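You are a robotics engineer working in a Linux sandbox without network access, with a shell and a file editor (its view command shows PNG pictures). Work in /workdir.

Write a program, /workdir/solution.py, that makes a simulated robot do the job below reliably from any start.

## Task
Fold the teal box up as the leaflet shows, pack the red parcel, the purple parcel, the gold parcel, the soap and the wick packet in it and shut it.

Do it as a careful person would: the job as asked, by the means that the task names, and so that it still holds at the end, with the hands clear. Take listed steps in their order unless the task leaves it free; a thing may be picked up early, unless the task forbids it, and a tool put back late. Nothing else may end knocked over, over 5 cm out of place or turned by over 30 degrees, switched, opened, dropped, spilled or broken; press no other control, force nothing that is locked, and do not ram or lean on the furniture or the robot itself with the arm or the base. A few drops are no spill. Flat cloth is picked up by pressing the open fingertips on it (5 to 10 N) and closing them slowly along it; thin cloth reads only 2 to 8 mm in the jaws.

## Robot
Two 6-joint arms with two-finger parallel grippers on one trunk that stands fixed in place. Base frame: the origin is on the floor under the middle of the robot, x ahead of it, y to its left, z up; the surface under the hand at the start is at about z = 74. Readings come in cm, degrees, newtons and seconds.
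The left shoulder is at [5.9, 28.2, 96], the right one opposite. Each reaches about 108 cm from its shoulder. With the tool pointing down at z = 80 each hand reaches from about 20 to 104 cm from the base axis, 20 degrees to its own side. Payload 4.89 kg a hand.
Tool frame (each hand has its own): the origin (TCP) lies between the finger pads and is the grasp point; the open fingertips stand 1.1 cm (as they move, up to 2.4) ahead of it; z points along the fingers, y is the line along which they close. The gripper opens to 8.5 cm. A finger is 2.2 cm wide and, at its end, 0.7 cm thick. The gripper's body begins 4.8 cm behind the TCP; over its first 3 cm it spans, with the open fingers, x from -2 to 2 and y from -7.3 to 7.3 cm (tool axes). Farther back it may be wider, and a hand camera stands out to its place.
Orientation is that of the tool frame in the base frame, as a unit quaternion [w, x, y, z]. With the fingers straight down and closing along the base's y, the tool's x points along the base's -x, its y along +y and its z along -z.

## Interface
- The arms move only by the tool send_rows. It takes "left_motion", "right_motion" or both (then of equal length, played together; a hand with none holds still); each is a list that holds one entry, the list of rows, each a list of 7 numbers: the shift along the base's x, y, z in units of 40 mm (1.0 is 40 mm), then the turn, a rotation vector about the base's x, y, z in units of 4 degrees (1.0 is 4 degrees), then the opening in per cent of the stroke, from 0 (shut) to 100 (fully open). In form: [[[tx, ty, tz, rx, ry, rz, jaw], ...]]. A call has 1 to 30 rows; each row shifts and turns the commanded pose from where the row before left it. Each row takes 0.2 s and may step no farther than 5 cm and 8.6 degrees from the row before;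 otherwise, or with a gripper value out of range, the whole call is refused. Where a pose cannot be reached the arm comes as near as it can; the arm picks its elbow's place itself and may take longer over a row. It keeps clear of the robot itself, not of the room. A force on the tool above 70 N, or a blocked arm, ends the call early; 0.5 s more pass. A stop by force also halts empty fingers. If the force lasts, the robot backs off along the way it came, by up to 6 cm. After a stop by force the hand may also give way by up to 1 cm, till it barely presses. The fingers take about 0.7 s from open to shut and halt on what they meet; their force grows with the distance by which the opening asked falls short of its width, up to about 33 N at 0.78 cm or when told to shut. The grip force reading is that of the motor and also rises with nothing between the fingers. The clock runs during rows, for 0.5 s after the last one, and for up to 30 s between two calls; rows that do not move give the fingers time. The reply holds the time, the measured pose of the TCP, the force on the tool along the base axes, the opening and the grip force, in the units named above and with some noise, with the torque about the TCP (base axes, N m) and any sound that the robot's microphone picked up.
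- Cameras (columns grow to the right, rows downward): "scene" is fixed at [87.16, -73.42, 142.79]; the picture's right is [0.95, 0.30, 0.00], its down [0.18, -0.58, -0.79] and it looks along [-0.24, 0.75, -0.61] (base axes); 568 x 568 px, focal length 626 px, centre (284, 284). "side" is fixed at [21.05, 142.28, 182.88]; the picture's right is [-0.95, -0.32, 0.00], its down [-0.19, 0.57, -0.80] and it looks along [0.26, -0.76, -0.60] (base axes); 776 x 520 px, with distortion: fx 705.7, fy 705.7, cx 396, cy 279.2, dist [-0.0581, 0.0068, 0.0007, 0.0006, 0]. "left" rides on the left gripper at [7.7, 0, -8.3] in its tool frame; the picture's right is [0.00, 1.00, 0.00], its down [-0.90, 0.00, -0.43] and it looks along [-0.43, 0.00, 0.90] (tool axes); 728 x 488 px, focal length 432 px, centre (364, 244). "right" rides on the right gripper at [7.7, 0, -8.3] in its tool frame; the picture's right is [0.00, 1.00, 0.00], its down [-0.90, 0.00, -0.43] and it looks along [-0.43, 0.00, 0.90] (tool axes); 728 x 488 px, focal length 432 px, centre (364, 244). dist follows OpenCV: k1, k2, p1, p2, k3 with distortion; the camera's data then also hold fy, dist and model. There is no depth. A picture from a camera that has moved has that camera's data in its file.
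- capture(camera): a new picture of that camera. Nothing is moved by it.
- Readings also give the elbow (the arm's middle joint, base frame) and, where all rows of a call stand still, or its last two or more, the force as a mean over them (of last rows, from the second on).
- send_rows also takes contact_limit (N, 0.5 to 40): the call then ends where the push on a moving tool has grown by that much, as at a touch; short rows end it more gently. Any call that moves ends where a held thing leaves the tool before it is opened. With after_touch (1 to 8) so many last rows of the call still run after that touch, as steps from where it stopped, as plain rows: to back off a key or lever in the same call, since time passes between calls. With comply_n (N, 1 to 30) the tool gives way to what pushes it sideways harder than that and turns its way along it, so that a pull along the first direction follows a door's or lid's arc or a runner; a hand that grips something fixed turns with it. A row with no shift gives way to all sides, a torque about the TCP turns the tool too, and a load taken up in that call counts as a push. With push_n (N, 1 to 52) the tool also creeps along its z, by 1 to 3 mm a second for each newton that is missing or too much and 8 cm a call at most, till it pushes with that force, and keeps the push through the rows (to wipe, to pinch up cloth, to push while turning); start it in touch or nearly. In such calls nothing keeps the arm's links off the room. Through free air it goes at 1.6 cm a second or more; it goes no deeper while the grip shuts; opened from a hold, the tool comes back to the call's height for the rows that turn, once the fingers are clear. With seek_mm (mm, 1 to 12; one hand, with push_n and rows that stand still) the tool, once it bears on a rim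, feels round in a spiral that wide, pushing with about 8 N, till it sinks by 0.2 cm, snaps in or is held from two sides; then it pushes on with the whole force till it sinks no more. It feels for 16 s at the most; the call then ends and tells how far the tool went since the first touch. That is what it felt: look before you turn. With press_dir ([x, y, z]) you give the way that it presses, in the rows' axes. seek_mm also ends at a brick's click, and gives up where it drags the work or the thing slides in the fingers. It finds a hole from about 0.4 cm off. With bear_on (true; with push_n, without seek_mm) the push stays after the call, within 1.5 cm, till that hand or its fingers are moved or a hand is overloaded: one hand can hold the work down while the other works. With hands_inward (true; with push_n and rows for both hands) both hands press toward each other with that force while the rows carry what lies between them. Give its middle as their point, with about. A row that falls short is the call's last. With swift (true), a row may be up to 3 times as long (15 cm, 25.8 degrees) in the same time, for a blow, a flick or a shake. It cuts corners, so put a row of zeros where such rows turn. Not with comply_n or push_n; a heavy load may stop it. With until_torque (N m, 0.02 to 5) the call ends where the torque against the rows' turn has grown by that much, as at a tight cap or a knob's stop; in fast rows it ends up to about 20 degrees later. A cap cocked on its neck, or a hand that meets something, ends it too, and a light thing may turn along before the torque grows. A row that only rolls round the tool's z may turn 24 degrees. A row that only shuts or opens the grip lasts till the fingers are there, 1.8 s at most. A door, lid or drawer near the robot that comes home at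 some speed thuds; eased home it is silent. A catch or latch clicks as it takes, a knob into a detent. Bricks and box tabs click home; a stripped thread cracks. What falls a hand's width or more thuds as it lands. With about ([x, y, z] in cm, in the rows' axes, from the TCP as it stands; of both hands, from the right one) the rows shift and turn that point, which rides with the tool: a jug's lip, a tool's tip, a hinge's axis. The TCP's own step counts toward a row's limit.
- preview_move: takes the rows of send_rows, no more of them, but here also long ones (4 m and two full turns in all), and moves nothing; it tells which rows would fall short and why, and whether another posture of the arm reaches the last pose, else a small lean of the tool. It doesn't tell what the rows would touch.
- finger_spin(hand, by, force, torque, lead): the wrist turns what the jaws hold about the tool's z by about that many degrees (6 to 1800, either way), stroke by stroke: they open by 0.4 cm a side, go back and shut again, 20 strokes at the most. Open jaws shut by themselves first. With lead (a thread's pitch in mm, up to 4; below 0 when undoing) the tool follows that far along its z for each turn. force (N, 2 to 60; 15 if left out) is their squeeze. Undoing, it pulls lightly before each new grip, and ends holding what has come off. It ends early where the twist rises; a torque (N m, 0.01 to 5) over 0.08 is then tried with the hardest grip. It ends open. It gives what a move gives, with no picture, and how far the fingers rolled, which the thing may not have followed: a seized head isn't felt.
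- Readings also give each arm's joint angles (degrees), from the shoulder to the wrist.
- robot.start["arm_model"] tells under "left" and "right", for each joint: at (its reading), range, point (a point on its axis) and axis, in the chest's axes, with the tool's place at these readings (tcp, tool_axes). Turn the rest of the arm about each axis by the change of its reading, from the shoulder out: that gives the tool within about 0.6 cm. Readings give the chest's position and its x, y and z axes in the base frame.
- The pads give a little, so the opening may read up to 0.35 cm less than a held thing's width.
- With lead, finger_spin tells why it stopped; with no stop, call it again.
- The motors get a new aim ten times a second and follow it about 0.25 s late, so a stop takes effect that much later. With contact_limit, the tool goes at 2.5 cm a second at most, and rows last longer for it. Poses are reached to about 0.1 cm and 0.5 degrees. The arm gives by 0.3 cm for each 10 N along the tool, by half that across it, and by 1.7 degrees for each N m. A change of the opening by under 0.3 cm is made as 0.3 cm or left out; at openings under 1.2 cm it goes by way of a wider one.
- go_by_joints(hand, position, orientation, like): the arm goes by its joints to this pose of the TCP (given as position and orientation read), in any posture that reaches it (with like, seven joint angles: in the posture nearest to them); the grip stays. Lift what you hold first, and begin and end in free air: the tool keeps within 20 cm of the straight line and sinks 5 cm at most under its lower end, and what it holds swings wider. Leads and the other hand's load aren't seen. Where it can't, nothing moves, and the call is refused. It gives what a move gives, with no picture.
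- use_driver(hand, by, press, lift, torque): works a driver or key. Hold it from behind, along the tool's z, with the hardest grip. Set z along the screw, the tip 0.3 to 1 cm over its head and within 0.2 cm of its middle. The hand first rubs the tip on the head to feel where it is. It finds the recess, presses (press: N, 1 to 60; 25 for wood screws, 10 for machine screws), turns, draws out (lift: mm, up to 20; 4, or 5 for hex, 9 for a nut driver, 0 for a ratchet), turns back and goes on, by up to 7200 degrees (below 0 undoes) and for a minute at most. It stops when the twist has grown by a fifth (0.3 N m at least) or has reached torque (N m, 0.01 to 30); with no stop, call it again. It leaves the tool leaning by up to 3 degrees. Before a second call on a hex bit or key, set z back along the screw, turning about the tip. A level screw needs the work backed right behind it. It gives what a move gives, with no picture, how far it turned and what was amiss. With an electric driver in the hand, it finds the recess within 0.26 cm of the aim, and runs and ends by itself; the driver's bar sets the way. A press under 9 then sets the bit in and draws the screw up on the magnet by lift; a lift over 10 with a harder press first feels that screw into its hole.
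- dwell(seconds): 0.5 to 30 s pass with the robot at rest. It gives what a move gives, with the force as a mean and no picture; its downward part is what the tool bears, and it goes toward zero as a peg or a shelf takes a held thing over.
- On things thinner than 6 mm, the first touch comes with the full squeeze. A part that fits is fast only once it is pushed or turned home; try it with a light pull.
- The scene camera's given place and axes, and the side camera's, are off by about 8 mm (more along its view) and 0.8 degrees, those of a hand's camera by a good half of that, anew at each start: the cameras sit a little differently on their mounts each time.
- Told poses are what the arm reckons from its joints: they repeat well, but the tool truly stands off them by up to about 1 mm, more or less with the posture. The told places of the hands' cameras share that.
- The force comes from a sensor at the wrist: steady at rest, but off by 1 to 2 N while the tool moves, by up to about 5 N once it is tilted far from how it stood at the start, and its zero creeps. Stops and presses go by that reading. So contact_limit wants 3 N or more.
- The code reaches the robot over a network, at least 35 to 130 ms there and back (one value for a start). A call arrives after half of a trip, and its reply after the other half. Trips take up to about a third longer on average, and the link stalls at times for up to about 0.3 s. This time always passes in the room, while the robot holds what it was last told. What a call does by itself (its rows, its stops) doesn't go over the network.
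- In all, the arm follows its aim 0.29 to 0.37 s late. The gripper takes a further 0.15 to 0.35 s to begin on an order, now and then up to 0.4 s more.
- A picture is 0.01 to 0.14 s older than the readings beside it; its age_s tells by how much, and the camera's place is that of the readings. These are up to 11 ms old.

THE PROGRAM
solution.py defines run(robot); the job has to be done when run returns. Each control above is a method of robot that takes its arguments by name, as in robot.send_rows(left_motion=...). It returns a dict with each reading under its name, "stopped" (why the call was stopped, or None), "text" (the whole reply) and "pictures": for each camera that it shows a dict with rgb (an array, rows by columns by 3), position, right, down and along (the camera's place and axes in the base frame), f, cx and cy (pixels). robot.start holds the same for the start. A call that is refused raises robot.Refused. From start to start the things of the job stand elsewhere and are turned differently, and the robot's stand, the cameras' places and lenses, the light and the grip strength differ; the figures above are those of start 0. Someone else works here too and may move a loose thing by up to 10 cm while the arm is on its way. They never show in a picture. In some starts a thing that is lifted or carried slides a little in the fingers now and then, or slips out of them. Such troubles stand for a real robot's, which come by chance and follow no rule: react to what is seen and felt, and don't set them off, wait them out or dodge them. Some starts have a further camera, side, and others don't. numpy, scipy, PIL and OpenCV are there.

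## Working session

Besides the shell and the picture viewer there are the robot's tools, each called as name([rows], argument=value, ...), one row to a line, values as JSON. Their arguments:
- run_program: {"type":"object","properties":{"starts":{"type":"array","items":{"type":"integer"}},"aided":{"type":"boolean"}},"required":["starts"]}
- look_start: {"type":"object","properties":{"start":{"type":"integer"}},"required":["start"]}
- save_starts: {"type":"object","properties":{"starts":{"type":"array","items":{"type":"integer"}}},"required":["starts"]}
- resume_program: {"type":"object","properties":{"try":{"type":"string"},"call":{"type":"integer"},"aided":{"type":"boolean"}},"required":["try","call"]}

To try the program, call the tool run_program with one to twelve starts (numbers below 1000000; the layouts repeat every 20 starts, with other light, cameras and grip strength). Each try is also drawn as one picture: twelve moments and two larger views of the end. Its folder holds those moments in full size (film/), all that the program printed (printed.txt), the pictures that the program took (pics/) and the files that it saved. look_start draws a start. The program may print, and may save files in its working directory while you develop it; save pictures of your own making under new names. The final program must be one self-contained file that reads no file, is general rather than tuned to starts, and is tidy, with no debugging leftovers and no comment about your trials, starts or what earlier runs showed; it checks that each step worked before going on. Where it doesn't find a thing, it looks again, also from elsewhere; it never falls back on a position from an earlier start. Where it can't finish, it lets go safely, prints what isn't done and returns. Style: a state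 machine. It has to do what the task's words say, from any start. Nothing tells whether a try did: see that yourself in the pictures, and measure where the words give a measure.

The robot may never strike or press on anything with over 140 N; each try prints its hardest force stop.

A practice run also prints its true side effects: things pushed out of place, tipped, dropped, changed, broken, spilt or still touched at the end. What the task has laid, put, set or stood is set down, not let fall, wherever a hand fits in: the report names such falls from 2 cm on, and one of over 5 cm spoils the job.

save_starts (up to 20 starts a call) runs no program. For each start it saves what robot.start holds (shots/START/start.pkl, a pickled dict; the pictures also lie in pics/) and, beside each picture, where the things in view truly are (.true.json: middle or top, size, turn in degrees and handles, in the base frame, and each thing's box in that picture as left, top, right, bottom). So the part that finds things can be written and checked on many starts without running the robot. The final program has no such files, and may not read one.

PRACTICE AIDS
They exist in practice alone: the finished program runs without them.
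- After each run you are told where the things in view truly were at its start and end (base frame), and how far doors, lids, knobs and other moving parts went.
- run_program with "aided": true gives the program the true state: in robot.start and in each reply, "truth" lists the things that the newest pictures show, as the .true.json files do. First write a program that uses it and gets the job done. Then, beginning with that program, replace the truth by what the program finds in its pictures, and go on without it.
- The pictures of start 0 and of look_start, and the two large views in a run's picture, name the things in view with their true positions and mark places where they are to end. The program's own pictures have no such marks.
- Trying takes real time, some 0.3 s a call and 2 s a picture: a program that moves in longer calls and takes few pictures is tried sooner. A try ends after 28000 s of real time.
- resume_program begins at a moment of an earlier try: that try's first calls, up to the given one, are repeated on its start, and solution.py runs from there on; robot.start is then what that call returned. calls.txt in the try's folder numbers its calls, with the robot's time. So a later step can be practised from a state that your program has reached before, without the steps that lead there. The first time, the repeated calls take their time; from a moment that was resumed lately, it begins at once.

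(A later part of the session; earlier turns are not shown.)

```bash
cd /workdir; ls; wc -l src/*.py dev.py; cat build.sh
```

```text
__pycache__
build.sh
dev.py
fake.py
fakeall.sh
kin.py
lib0.py
lib1.py
mk.sh
pics
runs
shots
snap.sh
solution.py
src
start0
tmp
tools.py
vlib.py
  234 src/a_base.py
   65 src/b_blank.py
  225 src/c_vision.py
   80 src/d_items.py
   57 src/e_room.py
   65 src/f_paths.py
  198 src/g_hands.py
  389 src/h_job.py
   14 src/z_run.py
   93 dev.py
 1420 total
#!/bin/bash
# build.sh            -> final solution
# build.sh dev [opts] -> with practice logging; extra python from tmp/opts.py
cd /workdir
cat src/[a-z]_*.py > solution.py
if [ "$1" = dev ]; then cat dev.py tmp/opts.py >> solution.py; fi
python3 -m py_compile solution.py && wc -l solution.py
```

```bash
cd /workdir; cat src/h_job.py
```

```text
# ---------------------------------------------------------------------- the job

LEFT_PRESS, RIGHT_PRESS, LID_PRESS = down(0, 35, -90), down(90, 15, 90), down(0, 35, 90)
SEATING, TUCKING = down(0, 20, -90), down(0, 35, 0)

# Where a hand's camera looks from: a first place and turn, and a second in case that fails.
FRONT_VIEW = RIGHT, [(0, -19, 28, down(90)), (-6, -24, 44, down(70))]
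SIDE_VIEW = RIGHT, [(-29, -8, 28, TUCKING), (-26, -22, 34, down(35, 30, 35))]
BACK_VIEW = LEFT, [(0, 23, 28, down(-90)), (-6, 30, 44, down(-70))]
LID_VIEW = LEFT, [(0, 42, 30, down(-90)), (-6, 46, 46, down(-70))]
WALL_TOP = vec(0, -9.9, 5.3)


def mirrored(*lines):
    return [((sign * u0, v0), (sign * u1, v1)) for (u0, v0), (u1, v1) in lines for sign in (1, -1)]


# What each half of the job needs: poses within reach, lines free for the fingers (some only
# once the items are packed), and spots over the table.
FRONT_STAGE = {
    'reach': [(RIGHT, (19, -3.5, 4), down()), (RIGHT, (17.5, -13, 4), down()),
              (LEFT, (0, 1, 0), LEFT_PRESS), (LEFT, (-3.5, -9, 6), SEATING)],
    'room': [*mirrored(((18.8, -6), (18.8, -1)), ((17, -12), (17, -14))), ((0, -22.2), (5, -22.2))],
    'late room': [],
    'support': [(0, 1), (-3.5, -10)]}
BACK_STAGE = {
    'reach': [(LEFT, (17.5, 13, 4), down()), (LEFT, (17.7, 26, 4), down()), (LEFT, (0, 40, 4), down(-90)),
              (LEFT, (-7, -2, 6), down()), (LEFT, (10.5, -1, 14), STRADDLING),
              (RIGHT, (0, 24, 0), LID_PRESS), (RIGHT, (7, -2, 6), down()), (RIGHT, (4.5, 6, 6), down()),
              (RIGHT, (-17, -3, 14), TUCKING)],
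    'room': [*mirrored(((17, 12), (17, 14)), ((13.5, -10), (13.5, 10)), ((0, -12.5), (12, -12.5))),
             ((-2.5, 40.2), (2.5, 40.2))],
    'late room': mirrored(((18.2, 22), (18.2, 28))),
    'support': [(0, 24), (-7, -4), (-7, 6)]}


class Job(Hands):
    """The states of the job: each does one step, checks it, and names the next."""

    def __init__(self, robot):
        super().__init__(robot)
        self.waiting, self.room, self.seen = list(self.items), None, None

    # Looking

    def look(self, view, *folds, earlier=()):
        """Find the box anew and measure those folds."""
        hand, cameras = view
        known, pictures = dict(self.box.values), list(earlier)
        for *camera, turn in cameras:
            with contextlib.suppress(OutOfReach):
                self.fly({hand: raised(self.view(hand, vec(*camera), turn), self.box.surface())})
            self.seen = self.picture(hand)
            pictures.append(self.seen)
            for moved in (False, True):
                self.box.values = dict(known)
                if moved:
                    self.box.search(pictures, 14, 36)
                for name in folds:
                    self.box.scan(pictures, name)
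                if self.box.fit(pictures, folds) > 0.6:
                    self.arms.frame = self.box.frame()
                    self.check_holds()
                    return [self.box.values[name] for name in folds]
        self.box.values = known
        raise Trouble('the box does not look as it should')

    def spot_item(self, item, pictures, misfit, level=0, within=math.inf):
        """Take the item's place from its best sighting, if that is good enough."""
        sightings = [sighting for picture in pictures for sighting in item.sightings(picture, level)
                     if item.place is None or np.linalg.norm(sighting[1] - item.place) < within]
        best = min(sightings, key=lambda sighting: sighting[0], default=None)
        if best is None or best[0] > misfit:
            return False
        _, item.place, item.yaw = best
        return True

    def look_round(self, items, pictures):
        """Look over the table, from one place after another, till all these items are found."""
        missing = [item for item in items if not self.spot_item(item, pictures, 0.2)]
        for u, v, yaw in ((6, 24, 0), (-18, 40, 0), (6, 46, 20), (-18, 14, -20)):
            if missing:
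                self.fly({LEFT: self.view(LEFT, vec(u, v + 14, 42), down(-yaw)),
                          RIGHT: self.view(RIGHT, vec(u, -v + 4, 42), down(yaw))})
                pictures += [self.picture(hand) for hand in HANDS]
                missing = [item for item in missing if not self.spot_item(item, pictures[-2:], 0.2)]
        for item in missing:
            if not self.spot_item(item, pictures, 0.45):
                raise Trouble('the %s is not to be seen' % item.name)

    def take_hold(self, hand, spot, turn, stages):
        """Hold the box down at that spot, after sliding it to where the coming stages have reach and room."""
        if self.holds(hand, spot):
            return
        looking = {LEFT: FRONT_VIEW, RIGHT: BACK_VIEW}[hand]
        self.park(hand)
        self.look(looking)
        for _ in range(3):
            shift = self.room.best_shift(self.box, self.waiting, stages)
            if np.linalg.norm(shift) < 1.2:
                break
            self.drag(hand, vec(0, 5, CARD), {LEFT: LEFT_PRESS, RIGHT: RIGHT_PRESS}[hand],
                      self.arms.frame.axes.T @ shift, 10)
            self.box.values.update(x=self.box.values['x'] + shift[0], y=self.box.values['y'] + shift[1])
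            self.arms.frame = self.box.frame()
            self.look(looking)
        self.hold(hand, spot, turn)

    def fold_ears(self, view, end, top, least):
        """Turn in both ears of one end, till they are seen to rest at the least angle."""
        for attempt in range(4):
            self.look(view)
            ears = {side: '%s %s ear' % (side, end) for side in SIDES}
            angles = {side: self.box.ear_angle(self.seen, ear) for side, ear in ears.items()}
            if min(angles.values()) >= least:
                return
            for side, ear in ears.items():
                if angles[side] < least:
                    self.fold_ear(view[0], SIDES[side], {'front': -1, 'back': 1}[end], top + 3 * attempt)
                    self.box.values[ear] = 90
        raise Trouble('a %s ear does not stay in' % end)

    # States

    def survey(self):
        """Find the blank, the items and the free table, and learn from the blank how the cameras sit."""
        def pictures_from(left, right):
            self.fly({LEFT: self.view(LEFT, *left), RIGHT: self.view(RIGHT, *right)})
            return [self.picture(hand) for hand in HANDS]

        mounts = list(self.mounts.values())
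        self.arms.frame = Frame((0, 0, TABLE), 0)
        pictures = pictures_from(*((vec(55, y, 50), down(0, 15, 180)) for y in (22, -22)))
        self.box = Box(68, 0)
        self.box.search(pictures, 36, 60)
        self.box.fit(pictures, (), mounts)
        self.arms.frame = self.box.frame()
        pictures += pictures_from((vec(-2, 48, 45), down(-90, 15, 90)), (vec(-2, -36, 45), down(90, 15, -90)))
        pictures += pictures_from((vec(-16, 30, 30), down()), (vec(-16, -12, 30), down()))
        if self.box.fit(pictures, (), mounts) < 0.8:
            raise Trouble('the flat box is not to be seen')
        self.arms.frame = self.box.frame()
        self.look_round(self.items, pictures)
        self.room = Room(pictures, self.box, self.items)
        return self.fold_sides

    def hold_front_stage(self):
        self.take_hold(LEFT, vec(0, 1, CARD), LEFT_PRESS, (FRONT_STAGE, BACK_STAGE))

    def fold_sides(self):
        """Both sides must stand by themselves, or the front wall would miss their ears."""
        self.hold_front_stage()
        for _ in range(4):
            angles = dict(zip(SIDES, self.look(FRONT_VIEW, 'far side', 'near side')))
            low = [side for side in SIDES if angles[side] < 79]
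            if not low:
                return self.fold_front_ears
            for side in low:
                self.fold_short(RIGHT, side + ' side', -3.5, down(), Y, 162 if angles[side] > 60 else 157, 11, 2.95, 0.9)
                self.box.values.update({side + ' side': 87, side + ' front ear': -17, side + ' back ear': -17})
        raise Trouble('a side does not stay up')

    def fold_front_ears(self):
        self.hold_front_stage()
        self.fold_ears(FRONT_VIEW, 'front', 155, 77)
        return self.fold_front_wall

    def fold_front_wall(self):
        """Raise the front wall and roll the inner wall over the ears till its tabs click into the floor."""
        arms = self.arms
        self.hold_front_stage()
        self.raise_long(RIGHT, vec(2.5, FRONT_HINGE, 0), -Y, FRONT_LENGTH, 0, down(90), 1.0)
        turn = down(90, 5, 90)
        upright = [at(vec(3, FRONT_HINGE - 10.2 * c - 1.2, 10.2 * s - 1), turn)
                   for c, s in map(cos_sin, (60, 70, 80, 90, 95))]
        arms.move(RIGHT, *upright, step=0.8, wait=0.4)
        arms.move(RIGHT, *(on_inner_wall(3, slope, np.interp(slope, [-10, 65], [3.1, 4.0]), turn)
                           for slope in (70, 60, 45, 30, 15, 0, -10)), step=0.5, wait=0.4)

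        self.holding[LEFT] = None
        arms.travel({LEFT: [arms.aim(LEFT, vec(0, 1, 5)), at((-3.5, -1, 10), LEFT_PRESS),
                            on_inner_wall(-3.5, 0, 3.0, LEFT_PRESS, 2)]}, step=2)
        arms.move(LEFT, on_inner_wall(-3.5, -18, 3.0, LEFT_PRESS), step=0.5, wait=0.4)

        def backing(u, radius, gap):
            return on_panel('front', u, radius, {'front': 90}, down(90, 10, 90), gap)

        arms.travel({RIGHT: [arms.aim(RIGHT, vec(0, -0.5, 2.5)), backing(3, 8, 2), backing(-3.5, 3.3, 2)]}, step=1.5)
        arms.move(RIGHT, backing(-3.5, 3.3, 0), step=0.5, wait=0.4)
        arms.move(LEFT, *(on_inner_wall(-3.5, slope, radius, LEFT_PRESS) for slope, radius in
                          ((-30, 3.5), (-45, 3.9), (-55, 4.2), (-65, 4.3))), step=0.4, wait=0.4)
        arms.clicks = 0
        for v, z, give in ((3.0, 0.85, 0), (2.0, 1.15, 0.6), (1.0, 1.45, 1.0), (0.35, 1.45, 1.3)):
            arms.go({LEFT: [at((-3.5, FRONT_HINGE + v, z), LEFT_PRESS)], RIGHT: [backing(-3.5, 3.3, -give)]},
                    step=0.2, wait=0.4)
        arms.travel({LEFT: [on_inner_wall(-3.5, -90, 3.0, LEFT_PRESS, 3)], RIGHT: [backing(-3.5, 3.3, 3)]}, step=0.4)
        self.box.values.update(front=90, top=90, inner=90)
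        return self.seat_front_wall

    def seat_front_wall(self):
        self.look(FRONT_VIEW)
        self.fly({LEFT: at((-3.5, FRONT_HINGE + 1, 7), SEATING), RIGHT: at((-4, -26, 18), down(90))})
        self.arms.move(LEFT, at((-3.5, FRONT_HINGE + 1, 4.1), SEATING), step=0.3, wait=2)
        self.arms.travel({LEFT: [at((-3.5, FRONT_HINGE + 1, 8), SEATING)]}, step=2)
        if self.arms.clicks < 2:
            raise Trouble('the tabs have not clicked home')
        return self.fold_back_ears

    def hold_back_stage(self):
        self.take_hold(RIGHT, vec(0, -1, CARD), RIGHT_PRESS, (BACK_STAGE,))

    def fold_back_ears(self):
        self.hold_back_stage()
        self.fold_ears(BACK_VIEW, 'back', 165, 90)
        return self.raise_back_wall

    def swing_back_wall(self, wait):
        """Stand the back wall up by the lid, and ease it back to where it stays by itself."""
        now, = self.look(LID_VIEW, 'back')
        length = LID_LENGTH + PANELS['flap'].length * (self.box.values['flap'] < 45)
        self.raise_long(LEFT, PANELS['back'].point(0, 0), Y, length, now, down(-90), 1.5)
        path = [on_panel('lid', 0, length - inset, lid_folds(back, 12), down(-90, lean, -90))
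                for back, inset, lean in ((50, 6.8, 25), (70, 8, 15), (85, 9, 10), (90, 9, 10))]
        self.arms.move(LEFT, *path, step=1.2, wait=wait)
        low = on_panel('lid', 0, length - 5.5, lid_folds(28, 5), down(-90, 25, -90), 1)
        self.arms.travel({LEFT: [*path[::-1], low, shifted(low, vec(0, 5, 4))]}, step=1.5)
        self.box.values['back'] = 36
        if self.look(LID_VIEW, 'back')[0] < 22:
            raise Trouble('the back wall has not come up')

    def raise_back_wall(self):
        self.hold_back_stage()
        self.swing_back_wall(1)
        return self.lay_lid_open

    def lay_lid_open(self):
        """The back wall sags till the lid is shut; laid flat, the lid is out of the way of the packing."""
        self.hold_back_stage()
        self.press(LEFT, vec(0, 25, CARD), down(0, 10, 90), 8, guard=12)
        self.arms.move(LEFT, self.arms.aim(LEFT), wait=5)
        self.box.values['back'] = 0
        self.arms.travel({LEFT: [self.arms.aim(LEFT, Z * 12)]}, step=2)
        if self.look(LID_VIEW, 'back')[0] > 15:
            raise Trouble('the lid does not stay open')
        return self.pack

    def pack(self):
        """Put the next item in its slot.  After a mishap, the ones packed before it are looked at again."""
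        item = self.waiting[0]
        hand = LEFT if self.arms.frame.from_base(item.place)[1] > 12 else RIGHT
        self.park(OTHER[hand])
        self.close_in(hand, item)
        if not self.in_slot(item):
            rest, self.waiting = self.waiting, [item, *(other for other in self.items if other is not item)]
            self.carry(hand, item)
            self.waiting = rest
        self.waiting.pop(0)
        return self.pack if self.waiting else self.fold_lid_edges

    def grip_turn(self, item):
        return down(wrap(item.yaw - self.arms.frame.yaw + 90 * item.by_ends, 180))

    def item_top(self, item):
        return self.arms.frame.from_base(item.place) + Z * item.size[2]

    def in_slot(self, item):
        off = np.linalg.norm((self.item_top(item) - item.slot)[:2])
        return item.laid and off < 0.8 and abs(self.grip_turn(item)[0, 0]) < 0.15

    def close_in(self, hand, item):
        """Bring the open fingers over the item, with a look at each stage, since it may have been moved."""
        distance = 16
        for _ in range(10):
            top, turn = self.item_top(item), self.grip_turn(item)
            self.fly({hand: self.hover(hand, top, turn, distance, item.grip + 2)})
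            if not self.spot_item(item, [self.picture(hand)], 0.3, within=14):
                if distance > 16:
                    self.look_round([item], [])
                distance = 16 if distance != 16 else 30
            elif self.in_slot(item) or distance == 4 and np.linalg.norm(self.item_top(item) - top) < 1.0:
                return
            else:
                distance = 4 if distance <= 16 else 16
        raise Trouble('the %s is not found at rest' % item.name)

    def carry(self, hand, item):
        """Take the item, set it down in its slot and see that it lies there."""
        arms, turn, origin = self.arms, self.grip_turn(item), self.arms.frame.from_base(item.place)
        gripping = at(self.item_top(item) - Z * GRIP_DEPTH, turn, Z * tip_length(item.grip), item.grip + 2)
        arms.travel({hand: [shifted(gripping, Z * 2.6)]})
        if arms.move(hand, gripping, contact_limit=4):
            raise Trouble('the fingers met something beside the %s' % item.name)
        item.laid = False
        arms.move(hand, (*gripping[:2], item.grip), wait=0.8)
        if not arms.grips(hand):
            raise Trouble('the fingers missed the %s' % item.name)
        placing = down(-90 if turn[1, 0] > 0 else 90)
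        if not self.set_down(hand, item, item.slot, placing):
            self.set_down(hand, item, origin, turn)
            raise Trouble('something lies in the slot of the %s' % item.name)
        item.laid = True
        self.open_fingers(hand)
        self.fly({hand: self.hover(hand, item.slot, placing, 20, arms.openings[hand])})
        if not (self.spot_item(item, [self.picture(hand)], 0.3, CARD, within=5) and self.in_slot(item)):
            raise Trouble('the %s does not lie in its slot' % item.name)

    def fold_lid_edges(self):
        """Fold wings and flap.  The near wing is left springy: its rub on the side wall keeps the lid shut."""
        self.park(LEFT)
        self.look(FRONT_VIEW)
        self.hold(RIGHT, vec(0, 24, CARD), LID_PRESS, guard=7)
        self.box.values.update(back=0, lid=0)
        creases = {'far wing': (26, down(), -Y, 172, 6, 101, 90), 'near wing': (26, down(), -Y, 90, 0.4, 41, 28),
                   'flap': (0, down(-90), X, 175, 8, 103, 96)}
        for _ in range(4):
            angles = dict(zip(creases, self.look(LID_VIEW, *creases)))
            low = [name for name in creases if angles[name] < creases[name][-1]]
            if not low:
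                return self.bring_lid_up
            for name in low:
                spot, turn, along, top, wait, rest, _ = creases[name]
                self.fold_short(LEFT, name, spot, turn, along, top, wait, 2.6, 0.8)
                self.box.values[name] = rest
        raise Trouble('the flap or a wing does not keep its crease')

    def hold_front_wall(self):
        if not self.holds(RIGHT, WALL_TOP):
            self.look(FRONT_VIEW)
            self.hold(RIGHT, WALL_TOP, down(90, 8, 90), 12)

    def bring_lid_up(self):
        self.park(LEFT)
        self.hold_front_wall()
        self.swing_back_wall(3)
        return self.shut_lid

    def shut_lid(self):
        """The left hand brings the lid down by its far edge while the right one tucks the springy wing in."""
        arms = self.arms
        self.hold_front_wall()
        turn = straddle_turn(28)
        behind = straddling(25, 0, 18, 13.2, turn, 1.5)
        self.fly({LEFT: shifted(behind, vec(0, 4, 4))})
        arms.move(LEFT, behind, *(straddling(back, lid, radius, 13.2, turn) for back, lid, radius in (
            (35, 0, 17), (50, 8, 16.5), (70, 12, 16), (85, 15, 14.5), (90, 20, 14), (90, 28, 14))), step=1.2)
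        arms.move(LEFT, straddling(90, 28, 14, 11.98, turn), step=0.5, wait=5)
        self.box.values.update(back=90, lid=28)
        self.look(FRONT_VIEW)
        if abs(sum(self.look(SIDE_VIEW, 'back', 'lid', earlier=[self.seen])) - 118) > 10:
            raise Trouble('the lid has not come along')
        arms.move(LEFT, straddling(90, 28, 14, 11.98, turn), step=0.5)

        def on_wing(lid, wing):
            return on_panel('near wing', 29.5, 3.0, lid_folds(90, lid, wing), TUCKING)

        arms.travel({RIGHT: [shifted(on_wing(28, 10), vec(-2.5, 0, 4)), on_wing(28, 10)]}, step=3)
        arms.move(RIGHT, *(on_wing(28, wing) for wing in (25, 40, 55, 70, 85, 95, 108)), step=0.5, wait=0.4)
        for lid in (36, 44, 52):
            arms.go({LEFT: [straddling(90, lid, 13.5, 11.98, straddle_turn(lid))], RIGHT: [on_wing(lid, 108)]},
                    step=0.5, wait=0.4)
        arms.travel({RIGHT: [arms.aim(RIGHT, vec(-3, 0, 0)), arms.aim(RIGHT, vec(-4, -18, 6))]}, step=2)

        def on_lid(u, lid, gap=0):
            return on_panel('lid', u, 14, lid_folds(90, lid), down(-90, 25, -90), gap)

        arms.move(LEFT, straddling(90, 53, 13.5, 13, straddle_turn(52)), straddling(90, 55, 14, 12.5, on_lid(0, 0)[1]),
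                  on_lid(5, 58), on_lid(0, 60), step=0.7)
        arms.move(LEFT, *(on_lid(0, lid) for lid in (70, 80, 85, 92)), step=0.5, wait=5)
        arms.travel({LEFT: [on_lid(0, 90, 3)]}, step=0.5)
        self.box.values.update({'back': 90, 'lid': 90, 'near wing': 90})
        self.park(LEFT)
        self.look(FRONT_VIEW, 'lid', 'near wing')
        lid, wing = self.look(SIDE_VIEW, 'lid', 'near wing', earlier=[self.seen])
        if self.box.values['back'] + lid < 177 or wing < 80:
            raise Trouble('the lid does not stay shut')
        self.park(RIGHT)
        return None

    def let_go(self):
        """Set down whatever is held, and lift both hands off."""
        for hand in HANDS:
            self.arms.settle(hand)
            self.holding[hand] = None
            if self.arms.grips(hand):
                self.arms.move(hand, self.arms.aim(hand, -Z * self.arms.position(hand)[2]), contact_limit=4)
                self.open_fingers(hand)
        self.arms.travel({hand: [self.arms.aim(hand, Z * 6)] for hand in HANDS}, step=1.5)
```

```bash
cd /workdir; cat src/a_base.py src/b_blank.py
```

```text
"""Fold the teal mailer box, pack five things in it and shut it.

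Lengths are in cm, angles in degrees, forces in N.  Moves are written in the
box frame: its origin is on the table under the middle of the box floor, u runs
along the front wall away from the robot, v runs toward the lid and z is up.
"""
import contextlib
import math
import re

import cv2
import numpy as np
from scipy.optimize import least_squares
from scipy.spatial.transform import Rotation

LEFT, RIGHT = HANDS = ('left', 'right')
X, Y, Z = np.eye(3)
TABLE = 74.0


class Trouble(Exception):
    """A step did not do what it should."""


class OutOfReach(Trouble):
    """An arm fell short of a pose."""


# --------------------------------------------------------------------- geometry

def vec(*parts):
    return np.array(parts, float)


def unit(v):
    return np.asarray(v, float) / np.linalg.norm(v)


def cos_sin(angle):
    return math.cos(math.radians(angle)), math.sin(math.radians(angle))


def rot(axis, angle):
    return Rotation.from_rotvec(unit(axis) * math.radians(angle)).as_matrix()


def wrap(angle, period=360):
    return (angle + period / 2) % period - period / 2


def down(yaw=0, tilt=0, toward=0):
    """Tool pointing down, rolled by yaw, its tip then swung toward a bearing."""
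    bearing = vec(*cos_sin(toward), 0)
    return rot(np.cross(bearing, Z), tilt) @ rot(Z, yaw) @ np.diag([-1., 1., -1.])


class Frame:
    """An upright frame, given by its origin and yaw in the base frame."""

    def __init__(self, origin, yaw):
        self.origin, self.yaw, self.axes = np.array(origin, float), yaw, rot(Z, yaw)

    def to_base(self, points):
        return self.origin + np.asarray(points, float) @ self.axes.T

    def from_base(self, points):
        return (np.asarray(points, float) - self.origin) @ self.axes


# ------------------------------------------------------------------ the gripper

STROKE = 8.5
TIP = vec(0, 0, 2.36)
SHUT_FINGERS = np.array([[x, y * half, z] for x in (-1.1, 1.1) for y in (-1, 1)
                         for half, z in ((0.7, 2.36), (1.5, 1.46))])


def tip_length(opening):
    """How far the fingertips stand ahead of the TCP."""
    return float(np.interp(opening, [0, 2, 4, 6, 8.5], [2.36, 2.33, 2.15, 1.85, 1.15]))


def fingertip(opening, side):
    """Corners of one open fingertip in the tool frame."""
    return np.array([[x, side * (opening / 2 + y), tip_length(opening)]
                     for x in (-1.1, 1.1) for y in (0, 0.7)])


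def at(point, turn, offset=TIP, opening=0):
    """Waypoint that puts the tool point `offset` on `point`."""
    return np.asarray(point, float) - turn @ offset, turn, opening


def touching(point, normal, turn, gap=0):
    """Waypoint that rests the shut fingers on a plane, centred on `point`."""
    depth = np.max(-((SHUT_FINGERS - TIP) @ turn.T) @ normal)
    return at(point + normal * (depth + gap), turn)


def shifted(waypoint, shift):
    return (waypoint[0] + np.asarray(shift, float), *waypoint[1:])


def between(start, waypoints, step, swing):
    """The waypoints, with as many others put in as keep each shift and turn within step and swing."""
    (position, turn, _), path = start, []
    for goal, goal_turn, opening in waypoints:
        shift, twist = goal - position, Rotation.from_matrix(goal_turn @ turn.T).as_rotvec()
        count = math.ceil(max(1, np.linalg.norm(shift) / step, np.degrees(np.linalg.norm(twist)) / swing))
        path += [(position + shift * share, Rotation.from_rotvec(twist * share).as_matrix() @ turn, opening)
                 for share in np.arange(1, count + 1) / count]
        position, turn = goal, goal_turn
    return path


# --------------------------------------------------------------------- the arms

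SHOULDERS = {LEFT: vec(6, 42, 96), RIGHT: vec(6, -42, 96)}
WRIST, REACH = 26, 90


def overreach(hand, tips, turn):
    """By how much the wrist would lie beyond the arm's easy reach (base frame)."""
    return np.linalg.norm(tips - WRIST * turn[:, 2] - SHOULDERS[hand], axis=-1) - REACH


def cramp(hand, tips, turn):
    """By how much the wrist would come nearer to the shoulder than the elbow can fold (base frame)."""
    return 32 - np.linalg.norm(tips - WRIST * turn[:, 2] - SHOULDERS[hand] * (1, 2 / 3, 1), axis=-1)


class Arms:
    """Turns waypoints (position, turn, opening) in the box frame into rows."""

    GIVE = 0.034

    def __init__(self, robot):
        self.robot, self.reading = robot, robot.start
        self.frame = Frame((0, 0, 0), 0)
        self.aims, self.openings, self.clicks = {}, {}, 0
        for hand in HANDS:
            self.settle(hand)
            width = min(STROKE, self.reading[hand + '_grip_width'])
            self.openings[hand] = width if width > 0.3 else 0

    def measured(self, hand):
        w, x, y, z = self.reading[hand + '_orientation']
        return (np.array(self.reading[hand + '_position'], float),
                Rotation.from_quat([x, y, z, w]).as_matrix())

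    def settle(self, hand):
        """Take the measured pose as the one that the next rows start from."""
        self.aims[hand] = self.measured(hand)

    def position(self, hand):
        return self.frame.from_base(self.measured(hand)[0])

    def tip(self, hand):
        position, turn = self.measured(hand)
        return self.frame.from_base(position + turn @ TIP)

    def grips(self, hand):
        return self.openings[hand] > 3 and self.reading[hand + '_grip_force'] > 1

    def aim(self, hand, shift=(0, 0, 0)):
        position, turn = self.aims[hand]
        return self.frame.from_base(position) + shift, self.frame.axes.T @ turn, self.openings[hand]

    def force(self, hand):
        force = self.reading.get(hand + '_mean force') or self.reading[hand + '_force']
        return self.frame.axes.T @ np.array(force, float)

    def leaning(self, hand, waypoint, pivot=TIP):
        """The waypoint, leant about a tool point toward the shoulder as far as the reach needs."""
        position, turn, opening = waypoint
        point = position + turn @ pivot
        axis = np.cross(point - self.frame.from_base(SHOULDERS[hand]), Z)
        for _ in range(40):
            if overreach(hand, self.frame.to_base(position + turn @ TIP), self.frame.axes @ turn) < 0:
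                break
            position, turn, _ = at(point, rot(axis, 1) @ turn, pivot)
        return position, turn, opening

    def poses(self, hand, path, step, swing):
        path = [self.leaning(hand, waypoint) for waypoint in between(self.aim(hand), path, step, swing)]
        return between(self.aim(hand), path, 4.9, 8.5)

    def rows(self, hand, poses):
        rows = []
        for position, turn, opening in poses:
            position, turn = self.frame.to_base(position), self.frame.axes @ turn
            last_position, last_turn = self.aims[hand]
            twist = Rotation.from_matrix(turn @ last_turn.T).as_rotvec(degrees=True)
            jaw = np.clip(100 * opening / STROKE, 0, 100)
            rows.append([float(value) for value in (*(position - last_position) / 4, *twist / 4, jaw)])
            self.aims[hand], self.openings[hand] = (position, turn), opening
        return rows

    def go(self, paths, step=4.5, swing=8.0, wait=0.0, carrying=False, **options):
        """Play the paths {hand: waypoints} together; tell whether a touch or a slip ended them."""
        poses = {hand: self.poses(hand, path, step, swing) for hand, path in paths.items()}
        count = max(map(len, poses.values())) + round(wait / 0.2)
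        poses = {hand: path + path[-1:] * (count - len(path)) for hand, path in poses.items()}
        done = 0
        while done < count:
            motions = {hand + '_motion': [self.rows(hand, path[done:done + 30])] for hand, path in poses.items()}
            self.reading = self.robot.send_rows(**motions, **options)
            stop, text = self.reading['stopped'], self.reading['text']
            self.clicks += sum(line.count('click') for line in text.split('\n') if line.startswith('heard'))
            if stop or 'out of reach' in text or 'push_n' in options:
                for hand in paths:
                    self.settle(hand)
            if not stop:
                if 'out of reach' in text:
                    raise OutOfReach('a pose is out of reach')
                done += 30
            elif 'held thing' in stop and not carrying:
                row = re.search(r'row (\d+)', stop)
                done += max(1, int(row.group(1)) - 1) if row else 30
            elif 'held thing' in stop or 'as was asked' in stop:
                return True
            else:
                raise Trouble(stop)
        return False

    def move(self, hand, *waypoints, **options):
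        return self.go({hand: waypoints}, **options)

    def travel(self, paths, **options):
        """Move through free air and come to rest."""
        stopped = self.go(paths, wait=0.4, **options)
        for hand in paths:
            self.settle(hand)
        return stopped


# -------------------------------------------------------------------- the blank

CARD = 0.28
SIDES = {'far': 1, 'near': -1}


class Panel:
    """A stiff part of the blank, as it lies flat: it leaves its hinge along `out`."""

    def __init__(self, parent, out, hinge, outline):
        self.parent, self.outline = parent, np.array(outline, float)
        self.out = vec(*out, 0)
        self.hinge = self.out * hinge + Z * CARD / 2
        self.length = max(self.outline @ out) - hinge

    def point(self, along, radius):
        """A point of the outer face: its u or v along the hinge, and its distance from the hinge."""
        return self.hinge * (1, 1, 0) + self.out * radius + np.abs(np.cross(self.out, Z)) * along


def both_halves(half):
    return half + [(-u, v) for u, v in reversed(half)]


def blank_panels():
    panels = {
        'floor': Panel(None, (0, 1), 0, both_halves([(12.2, -10.15), (12.2, 10.16)])),
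        'front': Panel('floor', (0, -1), 10.15, both_halves([(12.3, -10.15), (12.3, -15.05)])),
        'top': Panel('front', (0, -1), 15.05, both_halves([(11.9, -15.05), (11.9, -15.76)])),
        'inner': Panel('top', (0, -1), 15.76, both_halves(
            [(11.9, -15.76), (11.6, -20.47), (8.5, -20.47), (8.3, -20.82), (5.3, -20.82), (5.1, -20.47)])),
        'back': Panel('floor', (0, 1), 10.16, both_halves([(12.15, 10.16), (12.15, 15.04)])),
        'lid': Panel('back', (0, 1), 15.04, both_halves([(11.84, 15.04), (11.84, 34.3)])),
        'flap': Panel('lid', (0, 1), 34.3, both_halves([(11.3, 34.3), (10.2, 38.42)])),
    }
    for name, sign in SIDES.items():
        def half(*outline):
            return [(sign * u, v) for u, v in outline]
        side = name + ' side'
        panels[side] = Panel('floor', (sign, 0), 12.2,
                             half((12.2, -9.75), (17.05, -9.75), (17.05, 9.75), (12.2, 9.75)))
        panels[name + ' front ear'] = Panel(side, (0, -1), 9.75, half(
            (12.45, -9.75), (16.9, -9.75), (16.9, -14.1), (15.85, -15.85), (12.45, -15.85)))
        panels[name + ' back ear'] = Panel(side, (0, 1), 9.75, half(
            (12.45, 9.75), (16.9, 9.75), (16.9, 13.7), (15.9, 15.45), (12.45, 15.45)))
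        panels[name + ' wing'] = Panel('lid', (sign, 0), 11.84, half(
            (11.84, 15.7), (13.0, 15.95), (14.0, 16.9), (15.0, 18.3), (15.9, 20.2), (15.9, 32.05), (11.84, 33.65)))
    return panels


PANELS = blank_panels()


def panel_poses(folds):
    """Turn and shift of each panel for the fold angles {panel: angle}."""
    poses = {None: (np.eye(3), np.zeros(3))}
    for name, panel in PANELS.items():
        turn, shift = poses[panel.parent]
        if folds.get(name):
            fold = rot(np.cross(panel.out, Z), folds[name])
            turn, shift = turn @ fold, shift + turn @ (panel.hinge - fold @ panel.hinge)
        poses[name] = turn, shift
    return poses
```

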